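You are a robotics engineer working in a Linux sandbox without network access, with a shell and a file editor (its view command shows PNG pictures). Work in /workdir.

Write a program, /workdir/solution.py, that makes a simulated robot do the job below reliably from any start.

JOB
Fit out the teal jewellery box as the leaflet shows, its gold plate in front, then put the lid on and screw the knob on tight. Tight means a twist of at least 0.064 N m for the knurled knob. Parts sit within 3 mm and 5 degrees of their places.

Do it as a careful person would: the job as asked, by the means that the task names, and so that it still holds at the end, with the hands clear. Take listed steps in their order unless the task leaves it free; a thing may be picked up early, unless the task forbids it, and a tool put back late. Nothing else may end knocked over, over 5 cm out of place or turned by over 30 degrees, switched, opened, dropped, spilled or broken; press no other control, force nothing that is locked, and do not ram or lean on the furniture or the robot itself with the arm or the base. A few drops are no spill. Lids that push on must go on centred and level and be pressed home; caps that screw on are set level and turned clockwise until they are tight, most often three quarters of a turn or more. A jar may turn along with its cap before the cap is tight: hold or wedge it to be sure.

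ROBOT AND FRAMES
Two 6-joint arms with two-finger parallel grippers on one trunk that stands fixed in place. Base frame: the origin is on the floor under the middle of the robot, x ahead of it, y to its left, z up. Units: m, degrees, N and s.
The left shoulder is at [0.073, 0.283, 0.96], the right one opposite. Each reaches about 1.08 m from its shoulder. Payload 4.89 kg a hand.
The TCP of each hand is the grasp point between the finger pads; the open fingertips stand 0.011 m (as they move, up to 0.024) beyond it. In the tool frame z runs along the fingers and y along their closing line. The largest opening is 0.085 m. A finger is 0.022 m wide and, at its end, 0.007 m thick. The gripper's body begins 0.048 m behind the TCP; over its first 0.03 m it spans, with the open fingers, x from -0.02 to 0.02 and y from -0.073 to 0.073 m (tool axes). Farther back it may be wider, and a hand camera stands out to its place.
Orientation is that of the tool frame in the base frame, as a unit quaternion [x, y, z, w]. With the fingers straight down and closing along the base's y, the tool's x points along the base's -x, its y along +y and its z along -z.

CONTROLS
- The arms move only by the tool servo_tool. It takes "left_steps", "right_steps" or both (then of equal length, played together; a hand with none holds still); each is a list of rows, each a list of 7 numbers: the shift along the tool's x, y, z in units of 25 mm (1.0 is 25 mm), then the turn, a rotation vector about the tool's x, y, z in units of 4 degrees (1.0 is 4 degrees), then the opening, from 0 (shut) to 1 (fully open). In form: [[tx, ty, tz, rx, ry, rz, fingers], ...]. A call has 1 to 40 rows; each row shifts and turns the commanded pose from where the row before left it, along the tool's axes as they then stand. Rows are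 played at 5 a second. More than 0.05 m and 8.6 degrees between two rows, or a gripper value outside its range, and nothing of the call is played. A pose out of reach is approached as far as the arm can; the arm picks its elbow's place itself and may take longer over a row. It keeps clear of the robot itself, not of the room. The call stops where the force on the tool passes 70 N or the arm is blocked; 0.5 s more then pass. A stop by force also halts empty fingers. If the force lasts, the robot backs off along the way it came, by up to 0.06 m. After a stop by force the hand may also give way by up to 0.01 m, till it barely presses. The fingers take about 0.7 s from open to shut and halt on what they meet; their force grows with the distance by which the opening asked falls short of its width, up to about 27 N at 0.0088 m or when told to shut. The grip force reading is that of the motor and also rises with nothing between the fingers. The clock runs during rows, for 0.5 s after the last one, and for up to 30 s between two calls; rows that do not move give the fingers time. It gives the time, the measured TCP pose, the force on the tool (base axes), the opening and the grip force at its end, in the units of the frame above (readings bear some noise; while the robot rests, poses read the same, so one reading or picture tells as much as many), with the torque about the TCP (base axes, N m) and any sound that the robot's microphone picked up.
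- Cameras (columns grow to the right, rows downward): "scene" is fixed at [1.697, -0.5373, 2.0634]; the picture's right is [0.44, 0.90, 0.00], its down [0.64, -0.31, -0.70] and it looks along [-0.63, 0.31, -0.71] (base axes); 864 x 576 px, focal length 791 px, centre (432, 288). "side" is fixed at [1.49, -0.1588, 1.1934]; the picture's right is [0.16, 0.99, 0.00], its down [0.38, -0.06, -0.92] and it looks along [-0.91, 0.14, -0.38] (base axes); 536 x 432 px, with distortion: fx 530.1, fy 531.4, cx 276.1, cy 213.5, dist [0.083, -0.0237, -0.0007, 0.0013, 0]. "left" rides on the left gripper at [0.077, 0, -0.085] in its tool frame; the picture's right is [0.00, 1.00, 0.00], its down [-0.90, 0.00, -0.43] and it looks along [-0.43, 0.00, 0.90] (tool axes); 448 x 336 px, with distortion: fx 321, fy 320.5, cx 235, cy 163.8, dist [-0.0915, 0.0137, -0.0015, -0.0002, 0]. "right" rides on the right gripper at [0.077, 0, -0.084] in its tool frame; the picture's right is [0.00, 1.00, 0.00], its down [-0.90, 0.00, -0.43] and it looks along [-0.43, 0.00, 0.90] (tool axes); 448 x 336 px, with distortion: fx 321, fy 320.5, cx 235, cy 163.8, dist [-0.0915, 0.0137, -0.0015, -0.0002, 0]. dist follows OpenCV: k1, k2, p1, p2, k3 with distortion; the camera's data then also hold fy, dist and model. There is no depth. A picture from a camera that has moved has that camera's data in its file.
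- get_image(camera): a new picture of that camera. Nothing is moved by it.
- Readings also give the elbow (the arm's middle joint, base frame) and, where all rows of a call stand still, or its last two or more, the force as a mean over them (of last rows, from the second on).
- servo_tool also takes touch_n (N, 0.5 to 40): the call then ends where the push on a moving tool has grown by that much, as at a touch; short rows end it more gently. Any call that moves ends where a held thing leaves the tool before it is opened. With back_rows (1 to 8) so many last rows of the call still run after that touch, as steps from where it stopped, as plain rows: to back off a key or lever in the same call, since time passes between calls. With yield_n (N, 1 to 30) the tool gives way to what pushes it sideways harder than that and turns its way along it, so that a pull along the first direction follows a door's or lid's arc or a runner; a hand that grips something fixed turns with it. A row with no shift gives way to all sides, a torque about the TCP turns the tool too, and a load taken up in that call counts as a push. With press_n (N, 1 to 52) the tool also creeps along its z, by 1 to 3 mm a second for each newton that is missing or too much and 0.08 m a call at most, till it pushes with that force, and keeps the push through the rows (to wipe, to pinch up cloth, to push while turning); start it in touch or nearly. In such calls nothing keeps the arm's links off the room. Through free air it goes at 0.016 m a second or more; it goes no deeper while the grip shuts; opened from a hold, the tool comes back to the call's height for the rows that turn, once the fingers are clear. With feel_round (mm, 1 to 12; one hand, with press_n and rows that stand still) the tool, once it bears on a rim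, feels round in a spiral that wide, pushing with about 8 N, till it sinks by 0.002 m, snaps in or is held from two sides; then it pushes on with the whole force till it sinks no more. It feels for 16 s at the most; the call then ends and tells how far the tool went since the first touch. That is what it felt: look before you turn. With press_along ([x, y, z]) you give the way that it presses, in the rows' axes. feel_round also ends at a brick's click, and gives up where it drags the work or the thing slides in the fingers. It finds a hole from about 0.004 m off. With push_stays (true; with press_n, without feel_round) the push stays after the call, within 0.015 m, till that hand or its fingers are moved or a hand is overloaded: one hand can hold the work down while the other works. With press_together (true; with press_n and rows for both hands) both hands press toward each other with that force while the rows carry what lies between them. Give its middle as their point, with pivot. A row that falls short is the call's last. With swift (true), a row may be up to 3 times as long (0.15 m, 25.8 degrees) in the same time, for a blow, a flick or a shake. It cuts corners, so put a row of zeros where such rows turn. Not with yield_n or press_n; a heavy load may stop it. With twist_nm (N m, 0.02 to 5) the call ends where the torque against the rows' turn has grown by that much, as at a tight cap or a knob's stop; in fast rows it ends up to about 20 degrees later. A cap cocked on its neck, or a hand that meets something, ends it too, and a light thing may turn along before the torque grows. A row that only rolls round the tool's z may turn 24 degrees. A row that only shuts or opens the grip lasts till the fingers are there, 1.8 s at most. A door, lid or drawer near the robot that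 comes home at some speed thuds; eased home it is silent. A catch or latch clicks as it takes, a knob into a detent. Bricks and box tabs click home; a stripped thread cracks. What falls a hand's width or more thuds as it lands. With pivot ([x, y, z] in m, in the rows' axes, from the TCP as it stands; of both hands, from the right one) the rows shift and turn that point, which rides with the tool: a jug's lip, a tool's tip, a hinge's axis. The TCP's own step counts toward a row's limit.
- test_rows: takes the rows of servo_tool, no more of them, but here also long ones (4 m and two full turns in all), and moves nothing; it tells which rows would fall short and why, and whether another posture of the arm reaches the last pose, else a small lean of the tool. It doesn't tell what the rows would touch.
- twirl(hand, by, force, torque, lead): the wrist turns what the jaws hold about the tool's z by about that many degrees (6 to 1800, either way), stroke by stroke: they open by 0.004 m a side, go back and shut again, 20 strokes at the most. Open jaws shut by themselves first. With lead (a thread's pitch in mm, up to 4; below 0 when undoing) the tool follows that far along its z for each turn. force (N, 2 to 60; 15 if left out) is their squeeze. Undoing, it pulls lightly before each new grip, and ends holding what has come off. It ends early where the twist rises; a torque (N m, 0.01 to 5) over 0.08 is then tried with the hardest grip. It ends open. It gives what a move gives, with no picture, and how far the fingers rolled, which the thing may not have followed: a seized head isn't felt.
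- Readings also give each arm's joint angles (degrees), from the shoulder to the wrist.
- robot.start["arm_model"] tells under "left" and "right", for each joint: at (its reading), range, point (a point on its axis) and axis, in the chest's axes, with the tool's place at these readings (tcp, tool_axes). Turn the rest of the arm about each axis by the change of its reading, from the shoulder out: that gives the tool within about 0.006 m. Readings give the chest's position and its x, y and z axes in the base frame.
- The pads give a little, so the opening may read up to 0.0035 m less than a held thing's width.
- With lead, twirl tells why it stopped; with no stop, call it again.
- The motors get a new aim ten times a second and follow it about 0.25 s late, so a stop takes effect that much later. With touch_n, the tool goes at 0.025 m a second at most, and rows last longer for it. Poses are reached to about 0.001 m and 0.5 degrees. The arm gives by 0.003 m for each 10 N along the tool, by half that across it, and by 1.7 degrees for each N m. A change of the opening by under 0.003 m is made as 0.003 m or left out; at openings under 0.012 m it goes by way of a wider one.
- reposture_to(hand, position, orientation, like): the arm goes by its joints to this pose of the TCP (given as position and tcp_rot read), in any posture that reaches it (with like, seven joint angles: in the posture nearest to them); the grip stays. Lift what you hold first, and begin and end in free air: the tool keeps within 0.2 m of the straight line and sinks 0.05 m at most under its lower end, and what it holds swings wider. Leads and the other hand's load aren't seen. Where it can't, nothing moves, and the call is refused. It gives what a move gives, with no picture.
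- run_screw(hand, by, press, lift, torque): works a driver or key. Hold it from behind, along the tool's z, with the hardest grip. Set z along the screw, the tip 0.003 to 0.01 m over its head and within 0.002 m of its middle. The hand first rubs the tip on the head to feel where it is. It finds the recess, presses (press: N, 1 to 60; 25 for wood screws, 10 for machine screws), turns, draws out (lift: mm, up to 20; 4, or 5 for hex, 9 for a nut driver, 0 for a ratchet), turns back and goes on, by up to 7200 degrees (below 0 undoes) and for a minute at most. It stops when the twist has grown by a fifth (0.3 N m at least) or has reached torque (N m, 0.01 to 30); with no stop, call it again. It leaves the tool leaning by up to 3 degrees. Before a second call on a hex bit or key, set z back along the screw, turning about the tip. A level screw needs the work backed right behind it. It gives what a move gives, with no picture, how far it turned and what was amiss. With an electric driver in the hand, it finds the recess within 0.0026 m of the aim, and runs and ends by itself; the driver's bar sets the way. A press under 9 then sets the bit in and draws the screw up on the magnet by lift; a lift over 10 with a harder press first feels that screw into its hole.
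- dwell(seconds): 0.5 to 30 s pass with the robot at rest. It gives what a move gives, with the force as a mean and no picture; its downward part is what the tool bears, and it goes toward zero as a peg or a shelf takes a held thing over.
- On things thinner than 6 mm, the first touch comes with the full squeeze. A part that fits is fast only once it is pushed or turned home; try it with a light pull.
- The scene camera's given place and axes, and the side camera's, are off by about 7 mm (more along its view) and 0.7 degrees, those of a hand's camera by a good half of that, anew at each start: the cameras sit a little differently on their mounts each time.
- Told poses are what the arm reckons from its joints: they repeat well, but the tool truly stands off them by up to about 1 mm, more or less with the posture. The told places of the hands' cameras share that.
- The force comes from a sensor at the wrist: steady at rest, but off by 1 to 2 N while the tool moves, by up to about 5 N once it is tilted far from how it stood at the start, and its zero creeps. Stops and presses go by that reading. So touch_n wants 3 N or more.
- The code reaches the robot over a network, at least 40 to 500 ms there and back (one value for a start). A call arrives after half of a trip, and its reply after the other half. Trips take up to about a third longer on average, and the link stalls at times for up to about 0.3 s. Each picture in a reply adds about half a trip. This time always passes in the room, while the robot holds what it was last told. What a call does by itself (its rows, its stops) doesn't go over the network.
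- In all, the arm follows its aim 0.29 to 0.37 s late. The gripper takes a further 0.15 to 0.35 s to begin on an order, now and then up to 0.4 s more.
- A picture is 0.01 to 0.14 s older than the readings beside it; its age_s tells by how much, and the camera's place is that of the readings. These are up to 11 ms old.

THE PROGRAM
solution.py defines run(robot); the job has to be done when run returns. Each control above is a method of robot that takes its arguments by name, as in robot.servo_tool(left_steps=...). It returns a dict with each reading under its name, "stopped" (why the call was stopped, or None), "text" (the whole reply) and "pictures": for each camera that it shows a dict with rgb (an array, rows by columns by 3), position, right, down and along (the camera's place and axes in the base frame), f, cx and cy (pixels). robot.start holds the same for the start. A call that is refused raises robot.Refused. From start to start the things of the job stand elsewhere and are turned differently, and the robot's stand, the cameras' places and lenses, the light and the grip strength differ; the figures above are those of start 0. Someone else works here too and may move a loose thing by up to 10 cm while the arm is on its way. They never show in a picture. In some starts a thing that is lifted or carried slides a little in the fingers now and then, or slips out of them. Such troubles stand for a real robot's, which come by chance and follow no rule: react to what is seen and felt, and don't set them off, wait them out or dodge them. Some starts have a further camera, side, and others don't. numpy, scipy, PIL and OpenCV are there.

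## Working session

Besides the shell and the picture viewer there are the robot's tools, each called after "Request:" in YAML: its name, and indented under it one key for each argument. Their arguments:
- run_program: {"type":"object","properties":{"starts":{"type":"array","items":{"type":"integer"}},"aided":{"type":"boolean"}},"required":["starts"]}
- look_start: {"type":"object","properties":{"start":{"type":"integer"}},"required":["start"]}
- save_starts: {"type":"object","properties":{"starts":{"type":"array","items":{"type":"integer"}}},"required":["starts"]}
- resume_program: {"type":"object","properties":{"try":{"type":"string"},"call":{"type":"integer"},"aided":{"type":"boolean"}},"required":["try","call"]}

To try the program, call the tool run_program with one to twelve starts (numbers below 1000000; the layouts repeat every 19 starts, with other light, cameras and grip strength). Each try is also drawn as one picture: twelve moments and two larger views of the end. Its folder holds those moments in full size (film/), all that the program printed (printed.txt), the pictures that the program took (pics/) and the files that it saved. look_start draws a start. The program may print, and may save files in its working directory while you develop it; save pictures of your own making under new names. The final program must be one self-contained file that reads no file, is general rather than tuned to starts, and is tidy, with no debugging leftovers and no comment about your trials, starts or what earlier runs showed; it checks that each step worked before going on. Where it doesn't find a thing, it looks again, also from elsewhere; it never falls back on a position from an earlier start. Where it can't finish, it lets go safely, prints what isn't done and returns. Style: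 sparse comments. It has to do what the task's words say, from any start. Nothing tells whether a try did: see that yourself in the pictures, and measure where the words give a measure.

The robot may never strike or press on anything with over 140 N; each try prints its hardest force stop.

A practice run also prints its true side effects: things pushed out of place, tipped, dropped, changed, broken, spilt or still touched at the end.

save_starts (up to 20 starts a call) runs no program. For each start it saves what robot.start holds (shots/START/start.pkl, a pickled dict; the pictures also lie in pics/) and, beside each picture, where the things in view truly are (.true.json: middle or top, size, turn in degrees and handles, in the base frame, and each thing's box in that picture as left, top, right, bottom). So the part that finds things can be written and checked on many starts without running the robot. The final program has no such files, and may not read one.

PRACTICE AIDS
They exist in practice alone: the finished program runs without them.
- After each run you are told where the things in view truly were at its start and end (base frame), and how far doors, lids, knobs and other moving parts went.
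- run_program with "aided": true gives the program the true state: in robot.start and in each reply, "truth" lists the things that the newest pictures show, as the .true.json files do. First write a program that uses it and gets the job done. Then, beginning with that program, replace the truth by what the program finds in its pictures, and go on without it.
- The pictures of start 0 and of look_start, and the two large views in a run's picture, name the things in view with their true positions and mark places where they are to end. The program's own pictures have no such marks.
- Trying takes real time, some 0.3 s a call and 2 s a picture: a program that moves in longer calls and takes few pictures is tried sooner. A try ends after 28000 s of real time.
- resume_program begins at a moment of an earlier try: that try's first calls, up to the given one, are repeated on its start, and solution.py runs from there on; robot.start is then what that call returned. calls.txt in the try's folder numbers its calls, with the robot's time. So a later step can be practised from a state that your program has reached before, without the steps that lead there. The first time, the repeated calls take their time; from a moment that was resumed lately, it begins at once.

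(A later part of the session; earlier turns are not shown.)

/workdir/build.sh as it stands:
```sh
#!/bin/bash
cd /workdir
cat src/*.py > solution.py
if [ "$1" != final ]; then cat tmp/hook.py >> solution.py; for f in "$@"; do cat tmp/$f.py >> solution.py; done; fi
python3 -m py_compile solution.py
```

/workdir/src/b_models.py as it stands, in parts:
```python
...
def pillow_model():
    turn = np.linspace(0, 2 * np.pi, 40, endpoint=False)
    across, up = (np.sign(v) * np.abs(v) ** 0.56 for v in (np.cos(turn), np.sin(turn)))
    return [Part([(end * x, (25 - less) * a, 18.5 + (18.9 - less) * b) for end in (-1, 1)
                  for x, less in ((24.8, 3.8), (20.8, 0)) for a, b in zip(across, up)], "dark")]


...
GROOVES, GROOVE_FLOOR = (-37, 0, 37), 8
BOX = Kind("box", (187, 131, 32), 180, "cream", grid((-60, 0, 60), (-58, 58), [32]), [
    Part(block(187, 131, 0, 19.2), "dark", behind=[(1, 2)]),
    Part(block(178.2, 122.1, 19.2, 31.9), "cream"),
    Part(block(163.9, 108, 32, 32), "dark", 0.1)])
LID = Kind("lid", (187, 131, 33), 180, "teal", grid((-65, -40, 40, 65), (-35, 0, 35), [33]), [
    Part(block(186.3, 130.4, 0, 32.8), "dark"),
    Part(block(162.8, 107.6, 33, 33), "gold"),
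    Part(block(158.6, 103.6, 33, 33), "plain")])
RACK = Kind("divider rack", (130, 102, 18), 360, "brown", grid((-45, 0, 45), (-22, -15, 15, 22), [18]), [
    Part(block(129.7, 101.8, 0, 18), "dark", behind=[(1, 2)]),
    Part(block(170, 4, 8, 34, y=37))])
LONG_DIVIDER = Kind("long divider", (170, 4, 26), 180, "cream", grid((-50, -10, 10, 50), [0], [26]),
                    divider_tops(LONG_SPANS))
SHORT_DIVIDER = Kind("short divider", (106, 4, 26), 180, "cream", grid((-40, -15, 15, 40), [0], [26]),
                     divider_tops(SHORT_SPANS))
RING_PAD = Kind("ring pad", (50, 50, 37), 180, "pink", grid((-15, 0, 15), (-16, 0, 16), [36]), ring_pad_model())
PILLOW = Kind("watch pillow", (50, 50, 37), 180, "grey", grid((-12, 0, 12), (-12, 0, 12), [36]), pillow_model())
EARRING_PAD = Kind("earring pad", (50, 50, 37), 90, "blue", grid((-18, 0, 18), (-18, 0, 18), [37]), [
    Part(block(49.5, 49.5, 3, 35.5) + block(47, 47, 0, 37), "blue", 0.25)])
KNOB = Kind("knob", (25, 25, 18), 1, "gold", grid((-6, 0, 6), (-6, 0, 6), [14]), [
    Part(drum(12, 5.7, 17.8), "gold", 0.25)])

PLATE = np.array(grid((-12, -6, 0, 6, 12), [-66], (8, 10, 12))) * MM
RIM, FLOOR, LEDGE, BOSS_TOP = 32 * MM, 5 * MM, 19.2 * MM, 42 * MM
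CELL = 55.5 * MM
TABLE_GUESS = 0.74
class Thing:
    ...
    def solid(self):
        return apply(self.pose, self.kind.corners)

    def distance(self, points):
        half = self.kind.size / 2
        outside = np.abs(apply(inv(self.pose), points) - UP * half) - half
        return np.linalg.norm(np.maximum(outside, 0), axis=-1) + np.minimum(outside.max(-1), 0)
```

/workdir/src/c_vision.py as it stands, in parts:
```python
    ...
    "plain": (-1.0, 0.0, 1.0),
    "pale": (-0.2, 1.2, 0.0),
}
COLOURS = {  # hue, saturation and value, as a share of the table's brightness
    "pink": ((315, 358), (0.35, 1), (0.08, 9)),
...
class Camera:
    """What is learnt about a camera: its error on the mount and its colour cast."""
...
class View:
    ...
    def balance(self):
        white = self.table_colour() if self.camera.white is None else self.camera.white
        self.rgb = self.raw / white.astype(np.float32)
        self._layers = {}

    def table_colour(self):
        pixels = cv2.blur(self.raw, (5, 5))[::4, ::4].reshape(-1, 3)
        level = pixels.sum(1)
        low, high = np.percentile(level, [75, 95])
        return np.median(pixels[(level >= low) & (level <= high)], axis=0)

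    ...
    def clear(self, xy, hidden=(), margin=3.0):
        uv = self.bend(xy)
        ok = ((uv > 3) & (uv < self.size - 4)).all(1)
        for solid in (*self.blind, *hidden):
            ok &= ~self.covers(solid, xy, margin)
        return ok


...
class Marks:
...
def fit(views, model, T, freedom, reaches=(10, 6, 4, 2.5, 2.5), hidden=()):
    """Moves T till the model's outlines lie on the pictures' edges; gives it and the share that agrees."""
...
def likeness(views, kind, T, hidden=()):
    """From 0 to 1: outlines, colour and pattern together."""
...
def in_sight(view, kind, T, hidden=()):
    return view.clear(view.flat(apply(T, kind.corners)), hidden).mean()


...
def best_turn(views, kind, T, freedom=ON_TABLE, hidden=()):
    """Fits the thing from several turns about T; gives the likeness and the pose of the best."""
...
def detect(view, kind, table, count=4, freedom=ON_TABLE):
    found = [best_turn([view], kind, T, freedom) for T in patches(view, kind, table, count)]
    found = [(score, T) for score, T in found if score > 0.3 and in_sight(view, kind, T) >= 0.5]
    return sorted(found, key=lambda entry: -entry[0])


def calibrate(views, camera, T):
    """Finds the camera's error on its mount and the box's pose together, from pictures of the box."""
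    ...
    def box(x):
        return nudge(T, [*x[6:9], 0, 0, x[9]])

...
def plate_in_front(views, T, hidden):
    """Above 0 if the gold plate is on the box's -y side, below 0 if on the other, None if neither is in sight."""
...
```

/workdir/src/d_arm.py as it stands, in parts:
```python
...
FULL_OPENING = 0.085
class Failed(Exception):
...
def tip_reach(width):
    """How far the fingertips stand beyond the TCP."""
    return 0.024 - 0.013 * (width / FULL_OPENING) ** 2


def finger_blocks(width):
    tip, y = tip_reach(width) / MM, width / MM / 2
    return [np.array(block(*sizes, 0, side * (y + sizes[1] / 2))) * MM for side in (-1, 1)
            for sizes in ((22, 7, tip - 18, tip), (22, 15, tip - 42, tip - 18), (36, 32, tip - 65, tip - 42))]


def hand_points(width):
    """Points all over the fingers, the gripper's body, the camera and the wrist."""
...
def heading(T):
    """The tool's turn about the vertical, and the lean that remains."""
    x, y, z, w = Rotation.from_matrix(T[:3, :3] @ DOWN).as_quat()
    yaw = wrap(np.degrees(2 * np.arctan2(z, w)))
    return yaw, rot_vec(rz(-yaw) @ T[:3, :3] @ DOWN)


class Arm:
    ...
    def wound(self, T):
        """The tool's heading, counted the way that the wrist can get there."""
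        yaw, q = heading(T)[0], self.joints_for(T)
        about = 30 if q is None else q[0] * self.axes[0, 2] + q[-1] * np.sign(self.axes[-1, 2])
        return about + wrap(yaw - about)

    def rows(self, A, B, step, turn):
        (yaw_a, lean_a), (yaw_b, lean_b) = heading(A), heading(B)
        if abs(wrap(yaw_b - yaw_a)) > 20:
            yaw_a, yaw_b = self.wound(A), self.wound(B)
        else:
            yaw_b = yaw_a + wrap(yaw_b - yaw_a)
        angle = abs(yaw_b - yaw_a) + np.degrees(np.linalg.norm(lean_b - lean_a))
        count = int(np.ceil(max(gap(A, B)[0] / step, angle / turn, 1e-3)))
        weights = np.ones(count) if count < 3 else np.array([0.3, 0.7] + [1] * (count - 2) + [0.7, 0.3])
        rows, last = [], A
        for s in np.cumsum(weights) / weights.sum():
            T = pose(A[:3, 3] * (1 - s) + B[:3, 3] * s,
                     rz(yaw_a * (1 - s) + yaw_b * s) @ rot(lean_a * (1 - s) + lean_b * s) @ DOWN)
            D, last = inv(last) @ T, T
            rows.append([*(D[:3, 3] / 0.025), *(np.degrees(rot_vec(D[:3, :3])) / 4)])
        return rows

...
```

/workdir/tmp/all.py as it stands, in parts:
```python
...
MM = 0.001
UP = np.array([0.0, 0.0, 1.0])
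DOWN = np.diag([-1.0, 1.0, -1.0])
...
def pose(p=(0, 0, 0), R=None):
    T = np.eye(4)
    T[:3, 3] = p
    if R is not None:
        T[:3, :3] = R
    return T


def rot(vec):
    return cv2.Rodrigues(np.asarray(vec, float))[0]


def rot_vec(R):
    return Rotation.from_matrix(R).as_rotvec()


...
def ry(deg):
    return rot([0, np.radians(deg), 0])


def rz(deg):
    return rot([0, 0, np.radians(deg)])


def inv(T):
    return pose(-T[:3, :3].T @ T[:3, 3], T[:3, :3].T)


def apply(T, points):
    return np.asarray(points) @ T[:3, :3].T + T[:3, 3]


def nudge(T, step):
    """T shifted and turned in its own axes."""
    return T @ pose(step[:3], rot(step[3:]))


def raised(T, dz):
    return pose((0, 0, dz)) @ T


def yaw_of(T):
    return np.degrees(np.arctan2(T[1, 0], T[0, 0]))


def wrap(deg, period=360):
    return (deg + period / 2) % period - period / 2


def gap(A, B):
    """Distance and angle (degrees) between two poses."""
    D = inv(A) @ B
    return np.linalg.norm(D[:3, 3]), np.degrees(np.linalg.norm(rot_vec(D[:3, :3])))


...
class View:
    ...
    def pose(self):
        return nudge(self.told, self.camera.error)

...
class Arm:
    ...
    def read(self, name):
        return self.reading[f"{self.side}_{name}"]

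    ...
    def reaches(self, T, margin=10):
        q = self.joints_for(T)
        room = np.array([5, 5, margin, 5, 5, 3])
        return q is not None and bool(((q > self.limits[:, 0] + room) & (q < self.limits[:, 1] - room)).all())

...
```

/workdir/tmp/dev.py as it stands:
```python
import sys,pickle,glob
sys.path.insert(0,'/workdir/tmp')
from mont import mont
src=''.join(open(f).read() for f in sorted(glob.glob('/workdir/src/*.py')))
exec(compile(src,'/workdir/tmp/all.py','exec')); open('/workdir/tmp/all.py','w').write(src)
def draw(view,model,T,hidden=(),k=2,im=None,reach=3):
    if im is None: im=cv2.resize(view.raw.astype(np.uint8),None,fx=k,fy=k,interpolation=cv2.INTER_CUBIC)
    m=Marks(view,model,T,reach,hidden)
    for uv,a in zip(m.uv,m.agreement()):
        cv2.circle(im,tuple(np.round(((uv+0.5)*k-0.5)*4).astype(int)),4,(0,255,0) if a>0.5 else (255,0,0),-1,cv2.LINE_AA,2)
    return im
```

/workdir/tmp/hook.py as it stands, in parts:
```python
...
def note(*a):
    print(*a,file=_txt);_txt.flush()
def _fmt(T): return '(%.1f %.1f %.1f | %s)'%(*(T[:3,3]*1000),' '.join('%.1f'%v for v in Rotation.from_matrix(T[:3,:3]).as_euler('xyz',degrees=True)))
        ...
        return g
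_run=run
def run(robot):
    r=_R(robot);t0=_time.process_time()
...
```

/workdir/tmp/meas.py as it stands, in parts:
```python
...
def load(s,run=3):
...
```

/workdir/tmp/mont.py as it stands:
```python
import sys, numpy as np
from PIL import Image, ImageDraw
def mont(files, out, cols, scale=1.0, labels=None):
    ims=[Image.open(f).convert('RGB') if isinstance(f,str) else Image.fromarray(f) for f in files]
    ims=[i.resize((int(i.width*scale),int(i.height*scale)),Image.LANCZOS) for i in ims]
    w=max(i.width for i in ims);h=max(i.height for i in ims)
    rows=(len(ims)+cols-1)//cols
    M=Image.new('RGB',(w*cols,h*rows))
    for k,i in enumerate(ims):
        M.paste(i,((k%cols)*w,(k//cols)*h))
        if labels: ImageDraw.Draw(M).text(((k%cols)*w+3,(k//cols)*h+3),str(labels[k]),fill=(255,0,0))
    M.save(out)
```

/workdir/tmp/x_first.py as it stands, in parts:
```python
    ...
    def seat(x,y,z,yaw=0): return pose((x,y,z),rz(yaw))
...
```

```bash
cd /workdir && python3 - <<'E'
exec(open('tmp/dev.py').read())
fs=sorted(glob.glob('runs/008_start0/pics/*_right.png'))[12:]
ims=[]
for i,(x0,y0) in ((4,(165,0)),(5,(165,0)),(11,(165,0)),(12,(165,0)),(13,(165,0)),(20,(165,0))):
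    im=cv2.imread(fs[i])[...,::-1][y0:y0+90,x0:x0+120]
    ims.append(cv2.resize(im,None,fx=4,fy=4,interpolation=cv2.INTER_CUBIC))
mont(ims,'tmp/o.png',3,1)
E
```

```text
(no output)
```

View /workdir/tmp/o.png

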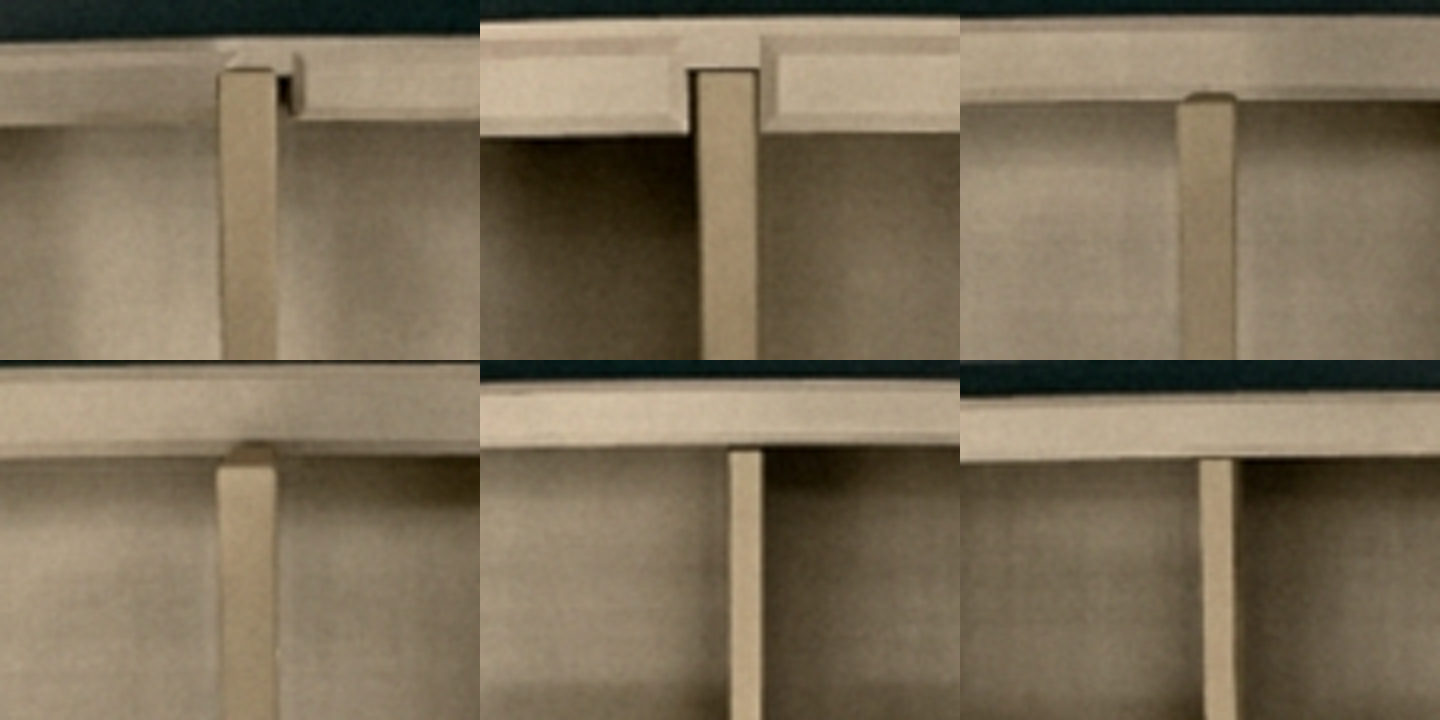

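```bash
cd /workdir && cat > tmp/dr.py <<'E'
exec(open('tmp/dev.py').read())
start,log=pickle.load(open(sys.argv[1]+'/log.pkl','rb'))
P=lambda r:pose(r['right_position'],Rotation.from_quat(r['right_tcp_rot']).as_matrix())
C=P(start)
for n,(k,a,o) in enumerate(log):
    if k!='servo_tool' or 'right_steps' not in a: continue
    C0=C.copy();path=[C]
    for r in a['right_steps']:
        C=C@pose(np.array(r[:3])*0.025,rot(np.radians(np.array(r[3:6])*4)));path.append(C)
    M=P(o)
    if o['stopped']:
        d=(C[:3,3]-C0[:3,3]);d/=np.linalg.norm(d)
        C=C.copy();C[:3,3]+=d*((M[:3,3]-C[:3,3])@d)
    e=(M[:3,3]-C[:3,3])*1000;r=np.degrees(rot_vec(M[:3,:3]@C[:3,:3].T))
    if int(sys.argv[2])<=n<=int(sys.argv[3]): print(n+1,'cmd',np.round((C[:3,3]-C0[:3,3])*1000,1),'err',np.round(e,1),np.round(r,2),'STOP' if o['stopped'] else '')
E
python3 tmp/dr.py runs/008_start0 0 100
```

```text
2 cmd [-165.1   75.5    3.7] err [ 0.1 -0.  -0.1] [ 0.07 -0.04  0.21] 
4 cmd [  0. 200.  -0.] err [-0.4  0.2 -0.5] [ 0.07 -0.04  0.21] 
6 cmd [230.  20.   0.] err [-0.4  0.3 -0.1] [ 0.07 -0.04  0.21] 
8 cmd [  -0. -220.   -0.] err [ 0.6 -0.  -0.4] [ 0.18 -0.03  0.2 ] 
10 cmd [192.9 -10.7  -6.6] err [ 0.3 -0.2 -0.5] [-0.14  0.08  0.15] 
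12 cmd [-43.8 183.5 -19.9] err [-0.4  0.8 -0.1] [-0.12 -0.02  0.01] 
14 cmd [-131.    26.7 -131.5] err [-0.4  0.7 -0.9] [0.15 0.07 0.12] 
16 cmd [-38.9 -43.9 -35.8] err [ 0.7  0.  -0.2] [-0.23 -0.04 -0.1 ] 
18 cmd [64.2 -7.1 13.3] err [-0.1 -0.3 -1. ] [-0.05  0.11 -0.19] 
20 cmd [-0.5  5.7 35.9] err [ 0.7  0.1 -0.7] [ 0.14  0.   -0.  ] 
22 cmd [ 30.2  13.7 -13.3] err [ 0.2  0.1 -0.8] [-0.23  0.04 -0.04] 
24 cmd [-184.3  -32.1 -164. ] err [-0.  -0.1 -1.4] [ 0.   -0.16 -0.16] 
25 cmd [ 0.   0.  -4.1] err [ 0.4 -0.1  0. ] [-0.08 -0.08 -0.16] STOP
26 cmd [-0.4  0.1  8.3] err [ 0.8 -0.2  0.2] [-0.08 -0.24 -0.32] 
27 cmd [-0.   0.  -3.1] err [ 0.5 -0.2 -0. ] [-0.16 -0.16 -0.32] STOP
28 cmd [-0.1  0.1  6.2] err [ 0.6 -0.6  0.4] [-0.    0.16  0.08] 
29 cmd [-0.   0.  -2.6] err [ 1.  -0.3 -0. ] [-0.   -0.    0.08] STOP
30 cmd [-0.5  0.1  5.4] err [0.5 0.1 0.1] [-0.   -0.16 -0.  ] 
31 cmd [-0.   0.  -2.7] err [ 0.5 -0.2 -0. ] [-0.   -0.16 -0.  ] STOP
32 cmd [ 0.5 -0.1  4.4] err [-0.2 -0.1  0.1] [-0.   -0.32 -0.08] 
33 cmd [-0.   0.  -3.1] err [ 0.1 -0.1 -0. ] [-0.   -0.32 -0.08] STOP
34 cmd [  0.6   0.  106.5] err [ 0.3 -0.3 -0.1] [-0.16  0.16 -0.08] 
35 cmd [-70.  166.7 -34.2] err [ 0.4  0.  -0.4] [-0.15 -0.11 -0.  ] 
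37 cmd [  0.4   0.4 -30. ] err [0.5 0.  0. ] [-0.15 -0.11  0.06] 
38 cmd [ -0.1  -0.  -20. ] err [ 0.7  0.1 -0.6] [-0.15 -0.11  0.06] 
39 cmd [0. 0. 0.] err [ 0.7  0.2 -0.5] [-0.15 -0.11  0.06] 
40 cmd [-0.5 -0.2  0.1] err [ 1.1  0.4 -0.6] [-0.29  0.1   0.2 ] 
41 cmd [-0.5 -0.2  0.1] err [ 0.2 -0.1 -0.8] [ 0.07  0.03 -0.13] 
43 cmd [0. 0. 0.] err [ 0.2 -0.1 -0.8] [ 0.07  0.03 -0.13] 
45 cmd [-0.1 -0.3 65. ] err [ 0.2  0.3 -0.6] [ 0.07  0.03 -0.13] 
47 cmd [ 210.  -120.8  -34.2] err [ 0.5 -0.9 -0.6] [-0.16 -0.09  0.08] 
49 cmd [ 0.4  0.1 -5. ] err [ 0.3 -0.7 -0.6] [-0.16 -0.09  0.09] 
50 cmd [1.3 2.  0.3] err [ 0.5  0.3 -0.6] [-0.02 -0.27 -0.02] 
51 cmd [-0.2 -1.   0.1] err [ 0.1  0.4 -0.8] [-0.23 -0.22 -0.12] 
52 cmd [ -0.1   0.  -29.8] err [ 0.1  0.1 -0. ] [-0.12 -0.34 -0.01] STOP
54 cmd [0. 0. 0.] err [ 0.1  0.1 -0. ] [-0.12 -0.22 -0.01] 
55 cmd [ 0.3 -0.1 50. ] err [0.2 0.3 0.2] [-0.12 -0.22 -0.01] 
57 cmd [ 13.4   0.6 -17.6] err [ 0.4 -0.3 -0.3] [-0.12 -0.22 -0.01] 
58 cmd [ -0.1   0.  -12. ] err [ 0.2 -0.2  0.1] [-0.12 -0.22 -0.01] 
59 cmd [-0.   0.  -8.1] err [ 0.8  0.4 -0. ] [-0.12 -0.22 -0.01] STOP
60 cmd [ 0.3 -0.2 75.4] err [-0.2  0.2 -0.2] [-0.12 -0.22 -0.01] 
61 cmd [-187.    91.6  -33.7] err [ 0.4  0.4 -1.3] [-0.22 -0.35 -0.27] 
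63 cmd [  0.    0.1 -30. ] err [ 0.5  0.5 -1.7] [-0.22 -0.35 -0.11] 
64 cmd [ -0.1   0.  -20. ] err [ 0.6  0.5 -2. ] [-0.22 -0.35 -0.11] 
65 cmd [0. 0. 0.] err [ 0.6  0.5 -1.9] [-0.22 -0.35 -0.11] 
66 cmd [ 0.3 -0.1  1. ] err [ 0.5  0.6 -1.7] [-0.32 -0.48 -0.22] 
68 cmd [0. 0. 0.] err [ 1.4  0.1 -1.9] [-0.15  0.   -0.22] 
70 cmd [ 0.4 -0.2 65. ] err [ 0.3  0.3 -2. ] [-0.15  0.   -0.22] 
72 cmd [157.8 -74.9 -34.7] err [ 0.3 -0.3 -0.5] [-0.15 -0.23 -0.03] 
74 cmd [-0.6 -0.1 -5. ] err [ 1.  -0.2 -0.7] [-0.15 -0.23 -0.03] 
75 cmd [-0.7  0.5  0. ] err [ 0.8 -0.3 -0.5] [-0.09 -0.1   0.06] 
76 cmd [-0.   0.  -4.7] err [ 0.6 -0.1 -0. ] [-0.09 -0.1   0.06] STOP
78 cmd [0. 0. 0.] err [ 0.5 -0.1  0.3] [-0.09 -0.1   0.06] 
79 cmd [ 0.1 -0.1 50. ] err [0.4 0.  0.3] [-0.09 -0.1   0.06] 
81 cmd [  0.5 -17.  -43.2] err [ 0.4 -0.1  0.9] [-0.09 -0.1   0.06] 
82 cmd [ -0.   0. -12.] err [0.4 0.6 0.5] [-0.09 -0.1   0.06] 
83 cmd [ -0.   0. -12.] err [0.7 0.7 4. ] [-0.09 -0.1   0.06] 
84 cmd [ 0.1 -0.1 75.3] err [0.3 0.4 0.9] [-0.09 -0.1   0.06] 
85 cmd [-147.2   56.6  -31.2] err [ 0.1 -0.  -0.1] [-0.16 -0.45  0.13] 
87 cmd [ -0.1  -0.2 -30. ] err [ 0.6  0.4 -0.5] [-0.04 -0.44 -0.1 ] 
88 cmd [ -0.   0. -20.] err [ 0.6 -0.  -0.5] [-0.04 -0.44 -0.1 ] 
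89 cmd [0. 0. 0.] err [ 0.6  0.1 -0.4] [-0.04 -0.44 -0.1 ] 
90 cmd [-0.2  0.1  0.9] err [ 1.  -0.2 -0.4] [ 0.18 -0.4   0.21] 
91 cmd [-0.4  0.3  0. ] err [ 0.2  0.1 -0.4] [-0.09 -0.1   0.05] 
93 cmd [0. 0. 0.] err [ 0.2  0.1 -0.4] [-0.09 -0.1   0.05] 
95 cmd [ 0.5  0.2 65. ] err [-0.1  0.5 -0.6] [-0.09 -0.1   0.05] 
97 cmd [201.9 -40.6 -35. ] err [1.  0.2 0.8] [-0.01 -0.31 -0.06] 
99 cmd [ 0.2  0.2 -5. ] err [ 0.8 -0.1  0.7] [-0.01 -0.31 -0.07] 
100 cmd [0.2 0.6 0.2] err [1.1 0.3 0.5] [-0.21 -0.21  0.21] 
101 cmd [-0.3 -0.4  0.1] err [ 1.  -0.5  0.7] [-0.08 -0.43 -0.07] 
```

```bash
cd /workdir && python3 - <<'E'
exec(open('tmp/dev.py').read())
start,log=pickle.load(open('runs/008_start0/log.pkl','rb'))
for n in (43,44,45,46,47,48):
    k,a,o=log[n-1]
    print(n,k,[ (t['name'],t['centre'],t['yaw'],t['tilt']) for t in o.get('truth',[]) if 'long' in t['name']], len(o.get('truth',[])))
class R: pass
r=R();r.start=start
arm=Arm(r,'right')
print(arm.limits, arm.pivots, arm.axes, arm.rest_tool)
base=apply(arm.chest,arm.pivots[0])
for lean in (0,15,30,45,55,65,75):
    out=[]
    for yaw,sg in ((35,1),(195,-1)):
        best=0
        for rr in np.arange(0.85,1.35,0.005):
            p=base+rz(35)@[rr,0,0];p[2]=0.79
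            T=pose(p,rz(yaw)@ry(-sg*lean)@DOWN)
            if arm.reaches(T): best=rr
        out.append(round(best,3))
    print(lean,out)
E
```

```text
43 servo_tool [('long divider', [0.421, 0.19, 0.761], 16.0, 1)] 12
44 get_image [('long divider', [0.421, 0.19, 0.761], 16.0, 1)] 12
45 servo_tool [('long divider', [0.421, 0.19, 0.826], 16.0, 0)] 12
46 get_image [('long divider', [0.421, 0.19, 0.826], 16.0, 0)] 12
47 servo_tool [('long divider', [0.631, 0.065, 0.792], 0.0, 1)] 12
48 get_image [('long divider', [0.631, 0.065, 0.792], 0.0, 1)] 12
[[-170.  170.]
 [ -95.  112.]
 [   2.  164.]
 [ -66.  273.]
 [-170.  170.]
 [-175.  175.]] [[ 0.06   -0.42    0.    ]
 [ 0.0333 -0.2846  0.    ]
 [ 0.0749 -0.4099  0.4247]
 [ 0.4534 -0.3354  0.355 ]
 [ 0.4288 -0.2108  0.355 ]
 [ 0.5268 -0.1915  0.2549]] [[ 0.00000000e+00  0.00000000e+00  1.00000000e+00]
 [-1.93192303e-01  9.81160911e-01  0.00000000e+00]
 [-1.93192303e-01  9.81160911e-01  0.00000000e+00]
 [ 1.93192303e-01 -9.81160911e-01  0.00000000e+00]
 [-9.81160205e-01 -1.93192164e-01  1.19995133e-03]
 [-1.19999911e-03 -1.99999852e-04 -9.99999260e-01]] [[-9.99999100e-01 -6.00119448e-04 -1.19993890e-03  5.26600000e-01]
 [-5.99879448e-04  9.99999800e-01 -2.00359816e-04 -1.91500000e-01]
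 [ 1.20005890e-03 -1.99639816e-04 -9.99999260e-01  1.12800000e-01]
 [ 0.00000000e+00  0.00000000e+00  0.00000000e+00  1.00000000e+00]]
0 [np.float64(0.915), np.float64(0.915)]
15 [np.float64(0.98), np.float64(0.975)]
30 [np.float64(1.03), np.float64(1.02)]
45 [np.float64(1.06), np.float64(1.05)]
55 [np.float64(1.07), np.float64(1.055)]
65 [np.float64(1.065), 0]
75 [np.float64(1.055), 0]
```

```bash
cd /workdir && python3 - <<'E'
p='src/d_arm.py';s=open(p).read()
s=s.replace("return 0.024 - 0.013 * (width / FULL_OPENING) ** 2","return 0.0242 - 0.0133 * (max(width, 0) / FULL_OPENING) ** 2.6")
a=s.index("    def rows(self, A, B, step, turn):")
s=s[:a]+'''    def path(self, A, B, step=0.035, turn=7.0):
        """Poses from A to B, eased at both ends; a held thing stays level along them."""
        (yaw_a, lean_a), (yaw_b, lean_b) = heading(A), heading(B)
        if abs(wrap(yaw_b - yaw_a)) > 20:
            yaw_a, yaw_b = self.wound(A), self.wound(B)
        else:
            yaw_b = yaw_a + wrap(yaw_b - yaw_a)
        angle = abs(yaw_b - yaw_a) + np.degrees(np.linalg.norm(lean_b - lean_a))
        count = int(np.ceil(max(gap(A, B)[0] / step, angle / turn, 1e-3)))
        weights = np.ones(count) if count < 3 else np.array([0.3, 0.7] + [1] * (count - 2) + [0.7, 0.3])
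        return [pose(A[:3, 3] * (1 - s) + B[:3, 3] * s,
                     rz(yaw_a * (1 - s) + yaw_b * s) @ rot(lean_a * (1 - s) + lean_b * s) @ DOWN)
                for s in np.cumsum(weights) / weights.sum()]

    def play(self, rows, **options):
        """Plays the rows with the present opening; False if they were stopped."""
        rows = [[*map(float, row), float(self.opening / FULL_OPENING)] for row in rows]
        for first in range(0, len(rows), 40):
            self.reading = self.robot.servo_tool(**{f"{self.side}_steps": rows[first:first + 40]}, **options)
            if self.reading["stopped"]:
                return False
        return True

    def move(self, *targets, step=0.035, **options):
        """Goes through the targets; what the joints' play leaves over is taken out by the next move."""
        poses = [self.aim]
        for T in targets:
            poses += self.path(poses[-1], T, step)
        steps = [inv(A) @ B for A, B in zip(poses, poses[1:])]
        rows = [[*(D[:3, 3] / 0.025), *(np.degrees(rot_vec(D[:3, :3])) / 4)] for D in steps]
        done = self.play(rows + [[0] * 6], **options)
        miss = inv(targets[-1]) @ self.pose
        done = done and np.linalg.norm(miss[:3, 3]) < 5 * MM
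        self.aim = nudge(targets[-1], 0.6 * np.append(miss[:3, 3], rot_vec(miss[:3, :3]))) if done else self.pose
        return done

    def feel(self, T, newtons):
        """Goes slowly toward T and ends at a push of that size; False then."""
        return self.move(T, step=0.003, touch_n=float(newtons))

    def grip(self, width):
        self.opening = float(np.clip(width, 0, FULL_OPENING))
        self.play([[0] * 6] * 2)


'''
open(p,'w').write(s)

p='src/c_vision.py';s=open(p).read()
s=s.replace('''    "pale": (-0.2, 1.2, 0.0),
''','''    "pale": (-0.2, 1.2, 0.0),
    "grey": (-1.3, -0.3, 0.9),
''')
open(p,'w').write(s)

p='src/b_models.py';s=open(p).read()
s=s.replace('''for a, b in zip(across, up)], "dark")]''','''for a, b in zip(across, up)], "grey", 0.15)]''')
s=s.replace('''PLATE = np.array(''','''# width, opening round it, height of the fingertips on it and their offset from its middle; turns of the tool
HOLDS = {
    LONG_DIVIDER: ((4, 16, 13, 12), (0, 180)),
    SHORT_DIVIDER: ((4, 16, 13, -17), (0, 180)),
    RING_PAD: ((50, 64, 23, 0), (0, 90, 180, 270)),
    PILLOW: ((49.5, 64, 20, 0), (0, 90, 180, 270)),
    EARRING_PAD: ((50, 64, 23, 0), (0, 90, 180, 270)),
    LID: ((24, 40, 35.5, 0), range(0, 360, 10)),
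    KNOB: ((24, 38, 4, 0), range(0, 360, 15)),
}

PLATE = np.array(''')
open(p,'w').write(s)
E
cat > src/e_job.py <<'E'
# ---------------------------------------------------------------- the job

LOOSE_KINDS = {LID: 1, RACK: 1, RING_PAD: 2, PILLOW: 1, EARRING_PAD: 1, KNOB: 1}
DIVIDERS = (LONG_DIVIDER, SHORT_DIVIDER)


class Mishap(Exception):
    """A step went wrong in a way that another look and another try may mend."""


class Grip:
    """The tool's pose on a thing: turned about the vertical, then leaning about the closing line."""

    def __init__(self, kind, turn, lean):
        self.width, self.opening, self.low, offset = np.array(HOLDS[kind][0]) * MM
        self.lean = lean
        R, side = ry(lean) @ DOWN, -1 if lean > 0 else 1
        corner = np.array([-offset - side * np.interp(abs(lean), (0, 20), (0.011, 0.003)), 0, self.low])
        self.tool = pose(R=rz(turn)) @ pose(corner - R @ [side * 0.011, 0, tip_reach(self.width)], R)


def backed(T, distance):
    return T @ pose((0, 0, -distance))


class Job:
    def __init__(self, robot):
        self.robot = robot
        self.arm = Arm(robot, "right")
        self.camera = Camera()
        self.mount = inv(self.arm.pose) @ View(robot.start["pictures"]["right"], self.camera).told
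        self.table = TABLE_GUESS
        self.things = []
        self.box = None
        self.load = None
        self.held = None
        self.fitted = []

    # ---- looking

    def picture(self):
        blind = [apply(self.arm.pose, solid) for solid in finger_blocks(self.arm.width)]
        return View(self.robot.get_image(camera="right")["pictures"]["right"], self.camera, blind)

    def viewpoint(self, point, distance, yaw, tilt=0.0):
        """A tool pose that has the point in the picture's middle, leaning outward as far as the reach needs."""
        base = apply(self.arm.chest, self.arm.pivots[0])
        outward = (point - base)[:2] / np.linalg.norm((point - base)[:2])
        for lean in range(0, 45, 5):
            R = rot(np.radians(lean) * np.array([outward[1], -outward[0], 0])) @ rz(yaw) @ ry(-tilt) @ DOWN
            T = pose(point - R @ (self.mount[:3, 3] + distance * self.mount[:3, 2]), R)
            T = raised(T, max(0, self.table + 0.075 - apply(T, hand_points(FULL_OPENING))[:, 2].min()))
            if self.arm.reaches(T):
                return T
        return None

    def look(self, point, distance, yaw, tilt=0.0):
        T = self.viewpoint(np.asarray(point, float), distance, yaw, tilt)
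        if T is None:
            return None
        self.travel(T)
        return self.picture()

    def park_left_arm(self):
        left = Arm(self.robot, "left")
        high = raised(left.pose, max(0.05, self.table + 0.42 - left.pose[2, 3]))
        base = apply(left.chest, left.pivots[0])
        if not left.move(high, pose((base[0] + 0.3, base[1] + 0.2, high[2, 3]), DOWN)):
            raise Failed("the left arm could not be parked")

    def sweep(self, shift=0.0):
        views = []
        for x, y in ((0.42, -0.1), (0.42, 0.1), (0.65, 0.12), (0.65, -0.1), (0.87, -0.1), (0.87, 0.12)):
            views.append(self.look((x + shift, y + shift / 2, self.table), 0.45, 15, -10))
        return [view for view in views if view]

    def survey(self):
        views = self.sweep()
        self.camera.white = np.median([view.table_colour() for view in views], axis=0)
        for view in views:
            view.balance()
        found = [entry for view in views for entry in detect(view, BOX, self.table, 2, (0.02, 0.02, 0.03, 0, 0, 0.5))]
        T = max(found, key=lambda entry: entry[0])[1]
        middle = apply(T, UP * RIM)
        side = 90 + wrap(yaw_of(T), 180)
        close = [self.look(middle + rz(yaw) @ [ahead, 0, 0], distance, yaw, tilt) for yaw, tilt, distance, ahead in (
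            (-40, 0, 0.25, 0), (20, 22, 0.23, 0), (side, 8, 0.23, 0.01), (90, -12, 0.26, -0.02), (160, 0, 0.25, 0))]
        close = [view for view in close if view]
        T, share = calibrate(close + [view for view in views if in_sight(view, BOX, T) > 0.7], self.camera, T)
        self.table = T[2, 3]
        self.box = Thing(BOX, T)
        self.things = [self.box]
        for kind, count in LOOSE_KINDS.items():
            self.things += [Thing(kind, U) for U in self.gather(views, kind)[:count]]
        if plate_in_front(views + close, T, [thing.solid for thing in self.things[1:]]) < 0:
            self.box.pose = T @ pose(R=rz(180))
        rack = self.all(RACK)[0]
        for kind, y in zip((SHORT_DIVIDER, SHORT_DIVIDER, LONG_DIVIDER), GROOVES):
            self.things.append(Thing(kind, rack.pose @ pose(np.array([0, y, GROOVE_FLOOR]) * MM)))

    def all(self, kind):
        return [thing for thing in self.things if thing.kind is kind]

    def gather(self, views, kind):
        """Poses of all things of that kind in the pictures, the surest first."""
        found = sorted((entry for view in views for entry in detect(view, kind, self.table)), key=lambda e: -e[0])
        tried, sure = [], []
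        for _, T in found:
            if all(gap(T, U)[0] > 0.6 * kind.size[1] for U in tried):
                seeing = [view for view in views if in_sight(view, kind, T) > 0.7]
                tried.append(T)
                if seeing:
                    sure.append(best_turn(seeing, kind, T))
        return [T for score, T in sorted(sure, key=lambda e: -e[0]) if score > 0.4]

    def refit(self, thing, view):
        hidden = [other.solid for other in self.things if other is self.load or thing is self.box and other in self.fitted and other.kind not in DIVIDERS]
        T, share = fit([view], thing.kind.model, thing.pose, (0.003, 0.003, 0, 0, 0, 0.03), hidden=hidden)
        note('   refit', thing.kind.name, _fmt(inv(thing.pose) @ T), round(share, 2), round(likeness([view], thing.kind, T, hidden), 2))
        if likeness([view], thing.kind, T, hidden) < 0.4:
            raise Mishap(f"the {thing.kind.name} is not where it was")
        thing.pose = T

    # ---- moving

    def lifted(self, T):
        """T, raised till the hand and its load are above everything on the table."""
        points = hand_points(self.arm.opening)
        if self.load:
            points = np.vstack([points, apply(self.held, self.load.kind.corners)])
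        tops = [thing.solid[:, 2].max() for thing in self.things if thing is not self.load]
        return raised(T, max(0, max(tops, default=self.table + 0.04) + 0.025 - apply(T, points)[:, 2].min()))

    def travel(self, T):
        """Up, across and down to T; the hand turns on the way, or first or last where the reach is short."""
        A, B = self.lifted(self.arm.aim), self.lifted(T)
        routes = [[B], [self.lifted(pose(B[:3, 3], A[:3, :3])), B], [self.lifted(pose(A[:3, 3], B[:3, :3])), B]]

        def faults(route):
            poses = [U for leg in zip([A] + route, route) for U in self.arm.path(*leg, 0.06, 15)]
            return sum(not self.arm.reaches(U, 3) for U in poses)

        route = next((route for route in routes if not faults(route)), None) or min(routes, key=faults)
        if not self.arm.move(A, *route, T):
            raise Failed("the arm was stopped on its way")

    def strain(self, T, opening, apart):
        """How awkward that tool pose is; infinite where it is out of reach or the hand would touch something."""
        points = apply(T, hand_points(opening))
        others = [thing for thing in self.things if thing not in apart]
        room = min(thing.distance(points).min() for thing in others)
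        if room < 2 * MM or points[:, 2].min() < self.table + 2 * MM:
            return np.inf
        if not (self.arm.reaches(T, 6) and self.arm.reaches(raised(backed(T, 0.01), 0.04), 4)):
            return np.inf
        leaflet = self.fence + 0.3 * (points[:, 2] - self.table) - points[:, 1]
        return max(0, 1 - room / 0.012) * 30 + max(0, 0.01 - leaflet.min()) * 1000

    def plan(self, thing, goals, host):
        """The best grip that takes the thing to one of the goals, and that goal; None if there is none."""
        best, best_cost = None, np.inf
        for lean in (0, 10, -10, 20, -20, 30, -30, 38, -38, 45, -45, 52, -52):
            for turn in HOLDS[thing.kind][1]:
                grip = Grip(thing.kind, turn, lean)
                start = thing.pose @ grip.tool
                cost = abs(lean) + 0.02 * abs(wrap(heading(start)[0] - 70))
                if cost < best_cost:
                    cost += self.strain(start, grip.opening, [thing] + self.all(RACK) * (thing.kind in DIVIDERS))
                for goal in goals:
                    if cost < best_cost:
                        end = raised(goal, self.shortfall(thing, grip, host)) @ grip.tool
                        apart = [thing, host] + [t for t in self.fitted if t.kind in DIVIDERS]
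                        total = cost + self.strain(end, grip.width + 0.007, apart)
                        total += 0.02 * abs(wrap(heading(end)[0] - 70))
                        if total < best_cost:
                            best, best_cost = (grip, goal), total
        note('   plan', best and (best[0].lean, round(heading(thing.pose @ best[0].tool)[0]), round(heading(best[1] @ best[0].tool)[0])), round(best_cost, 1))
        return best

    def shortfall(self, thing, grip, host):
        """How far above its seat a pad is let go, so that the fingers stay above the box's rim."""
        if host is self.box and thing.kind not in (*DIVIDERS, LID):
            return RIM + 1.5 * MM - FLOOR - grip.low
        return 0.0

    # ---- handling

    def pick(self, thing, grip):
        arm = self.arm
        arm.opening = grip.opening
        self.travel(backed(thing.pose @ grip.tool, 0.05))
        self.refit(thing, self.picture())
        T = thing.pose @ grip.tool
        arm.move(backed(T, 0.028))
        if not arm.feel(T, 6):
            raise Mishap(f"the fingers met something at the {thing.kind.name}")
        held = inv(arm.pose) @ thing.pose
        arm.grip(0)
        if abs(arm.width - grip.width) > 2.5 * MM:
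            raise Mishap(f"the {thing.kind.name} is not in the grip")
        held[1, 3] = 0
        self.load, self.held, self.grip = thing, held, grip
        self.check_load(self.picture())
        arm.move(raised(arm.aim, 0.015), self.lifted(arm.aim))
        self.check_load(self.picture())

    def check_load(self, view):
        thing = self.load
        if abs(self.arm.width - self.grip.width) > 2.5 * MM:
            raise Mishap(f"the {thing.kind.name} has slipped out")
        closing = np.abs(self.held[1, :3])
        freedom = np.concatenate([0.003 * (1 - closing) + 0.0003, 0.05 * closing + 0.004])
        T, share = fit([view], thing.kind.model, self.arm.pose @ self.held, freedom)
        note('   load', _fmt(inv(self.arm.pose @ self.held) @ T), round(share, 2))
        thing.pose = self.arm.pose @ self.held

    def release(self):
        self.arm.grip(self.grip.width + 0.007)
        self.load.pose = self.arm.pose @ self.held
        self.load = None

    def insert(self, seat, host, depth):
        """Lowers the load into its seat, pecking about where it stops on an edge."""
        arm, thing = self.arm, self.load
        self.travel(raised(host.pose @ seat, depth + 0.012) @ inv(self.held))
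        view = self.picture()
        self.check_load(view)
        if thing.kind is not LID:
            self.refit(host, view)
        goal = host.pose @ seat
        end = self.shortfall(thing, self.grip, host)
        offsets = [(x, 0) for x in (0, 0.7, -0.7, 1.4, -1.4, 2.1, -2.1)]
        if thing.kind not in DIVIDERS:
            offsets = [(0, 0), (1, 0), (-1, 0), (0, 1), (0, -1), (1, 1), (-1, -1), (1, -1), (-1, 1)]
        arm.move(raised(goal, depth + 0.006) @ inv(self.held))
        for x, y in offsets:
            T = goal @ pose((x * MM, y * MM, 0)) @ inv(self.held)
            arm.move(raised(T, depth + 0.003))
            arm.feel(raised(T, end - 0.002 * (end == 0)), 4)
            above = arm.pose[2, 3] - T[2, 3]
            note('   peck', x, y, 'above %.1f' % (above * 1000), _fmt(inv(goal) @ arm.pose @ self.held))
            if above < max(depth - 0.005, 0.002):
                self.release()
                thing.pose = goal
                return
        raise Mishap(f"the {thing.kind.name} does not go in")

    def press_home(self, thing):
        arm = self.arm
        top = pose(apply(thing.pose, UP * (thing.kind.size[2] + tip_reach(0))), rz(heading(arm.aim)[0]) @ DOWN)
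        arm.move(raised(arm.aim, 0.035))
        arm.opening = 0.0
        arm.move(raised(top, 0.02))
        arm.feel(raised(top, -0.005), 8)
        note('   press %.1f' % ((arm.pose[2, 3] - top[2, 3]) * 1000))
        arm.move(raised(top, 0.03))

    def install(self, thing, seat):
        note('=====', thing.kind.name, _fmt(thing.pose))
        seats = [seat @ pose(R=rz(turn)) for turn in range(0, 360, max(thing.kind.period, 90))]
        grip, goal = self.plan(thing, [self.box.pose @ S for S in seats], self.box)
        self.pick(thing, grip)
        self.insert(inv(self.box.pose) @ goal, self.box, RIM - seat[2, 3])
        self.fitted.append(thing)
        if thing.kind is not LID:
            self.press_home(thing)

    def fit_out(self):
        self.fence = max(thing.solid[:, 1].max() for thing in self.things) + 0.035
        places = [(LONG_DIVIDER, 0, 0, 0), (SHORT_DIVIDER, -0.5, 0, 90), (SHORT_DIVIDER, 0.5, 0, 90),
                  (RING_PAD, -1, 0.5, 0), (RING_PAD, -1, -0.5, 0), (PILLOW, 0, -0.5, 0), (EARRING_PAD, 1, 0.5, 0)]
        for kind, x, y, turn in places:
            thing = next(thing for thing in self.all(kind) if thing not in self.fitted)
            self.install(thing, pose((x * CELL, y * CELL, FLOOR), rz(turn)))
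        self.install(self.all(LID)[0], pose(UP * LEDGE))


def run(robot):
    job = Job(robot)
    job.park_left_arm()
    job.survey()
    job.fit_out()
E
python3 - <<'E'
p='/workdir/tmp/hook.py';s=open(p).read()
s=s.replace('''            return o
        return g''','''            if 'truth' in o: _track(s,o)
            return o
        return g''')
s=s.replace("_run=run\n",'''_last={}
def _track(s,o):
    seen={}
    for t in o['truth']:
        seen[t['name']]=i=seen.get(t['name'],0)+1
        key=(t['name'],i);c=np.array(t['centre']);now=(c,t['yaw'],t['tilt'])
        old=_last.get(key)
        if old is not None and (np.abs(old[0]-c).max()>0.0015 or abs(wrap(old[1]-now[1]))>1.5 or abs(old[2]-now[2])>1.5):
            rel=''
            if 'right_position' in o:
                P=pose(o['right_position'],Rotation.from_quat(o['right_tcp_rot']).as_matrix());q=apply(inv(P),c)*1000
                if np.linalg.norm(q)<70: rel='in tool %s'%np.round(q)
            note('      T',*key,t['centre'],t['yaw'],'tilt',t['tilt'],rel);_last[key]=now
        if old is None: _last[key]=now
_run=run
''')
open(p,'w').write(s)
E
./build.sh
```

```text
(no output)
```

Request:
run_program:
  starts: [0]
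  aided: true

```text
start 0: the program ran to its end; ended at 94 s after 48 calls; force stops 0; side effects: jb long is still touched; picture: runs/009_start0/film.png
truly, at the start (base frame, m): teal jewellery box middle [0.633, 0.068, 0.756], turned 1.0 degrees; long divider middle [0.421, 0.19, 0.761], turned 16.0 degrees; short divider middle [0.441, 0.119, 0.761], turned 16.0 degrees; short divider middle [0.431, 0.155, 0.761], turned 16.0 degrees; ring pad middle [0.369, -0.014, 0.758], turned 22.0 degrees; ring pad middle [0.923, -0.021, 0.758], turned -179.0 degrees; watch pillow middle [0.776, -0.076, 0.758], turned 130.0 degrees; earring pad middle [0.563, -0.103, 0.758], turned -163.0 degrees; teal box lid middle [0.926, 0.112, 0.763], turned 0.0 degrees; knurled knob middle [0.673, -0.081, 0.749], turned 37.0 degrees; leaflet middle [0.631, 0.36, 0.873], turned 4.0 degrees; divider rack middle [0.431, 0.155, 0.749], turned 16.0 degrees
truly, at the end (base frame, m): teal jewellery box middle [0.633, 0.067, 0.756], turned 1.0 degrees; long divider middle [0.63, 0.068, 0.783], turned 0.0 degrees; short divider middle [0.441, 0.12, 0.761], turned 16.0 degrees; short divider middle [0.431, 0.155, 0.761], turned 16.0 degrees; ring pad middle [0.369, -0.014, 0.758], turned 22.0 degrees; ring pad middle [0.923, -0.021, 0.758], turned -179.0 degrees; watch pillow middle [0.776, -0.076, 0.758], turned 130.0 degrees; earring pad middle [0.563, -0.103, 0.758], turned -163.0 degrees; teal box lid middle [0.926, 0.112, 0.763], turned 0.0 degrees; knurled knob middle [0.673, -0.081, 0.749], turned 37.0 degrees; divider rack middle [0.43, 0.155, 0.749], turned 16.0 degrees; leaflet middle [0.631, 0.36, 0.873], turned 4.0 degrees
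Traceback (most recent call last):
  File "solution.py", line 993, in run
    try: _dev(r) if '_dev' in globals() else _run(r)
                                             ~~~~^^^
  File "solution.py", line 953, in run
    job.fit_out()
    ~~~~~~~~~~~^^
  File "solution.py", line 945, in fit_out
    self.install(thing, pose((x * CELL, y * CELL, FLOOR), rz(turn)))
    ~~~~~~~~~~~~^^^^^^^^^^^^^^^^^^^^^^^^^^^^^^^^^^^^^^^^^^^^^^^^^^^^
  File "solution.py", line 934, in install
    self.insert(inv(self.box.pose) @ goal, self.box, RIM - seat[2, 3])
    ~~~~~~~~~~~^^^^^^^^^^^^^^^^^^^^^^^^^^^^^^^^^^^^^^^^^^^^^^^^^^^^^^^
  File "solution.py", line 917, in insert
    raise Mishap(f"the {thing.kind.name} does not go in")
<run_path>.Mishap: the long divider does not go in
```

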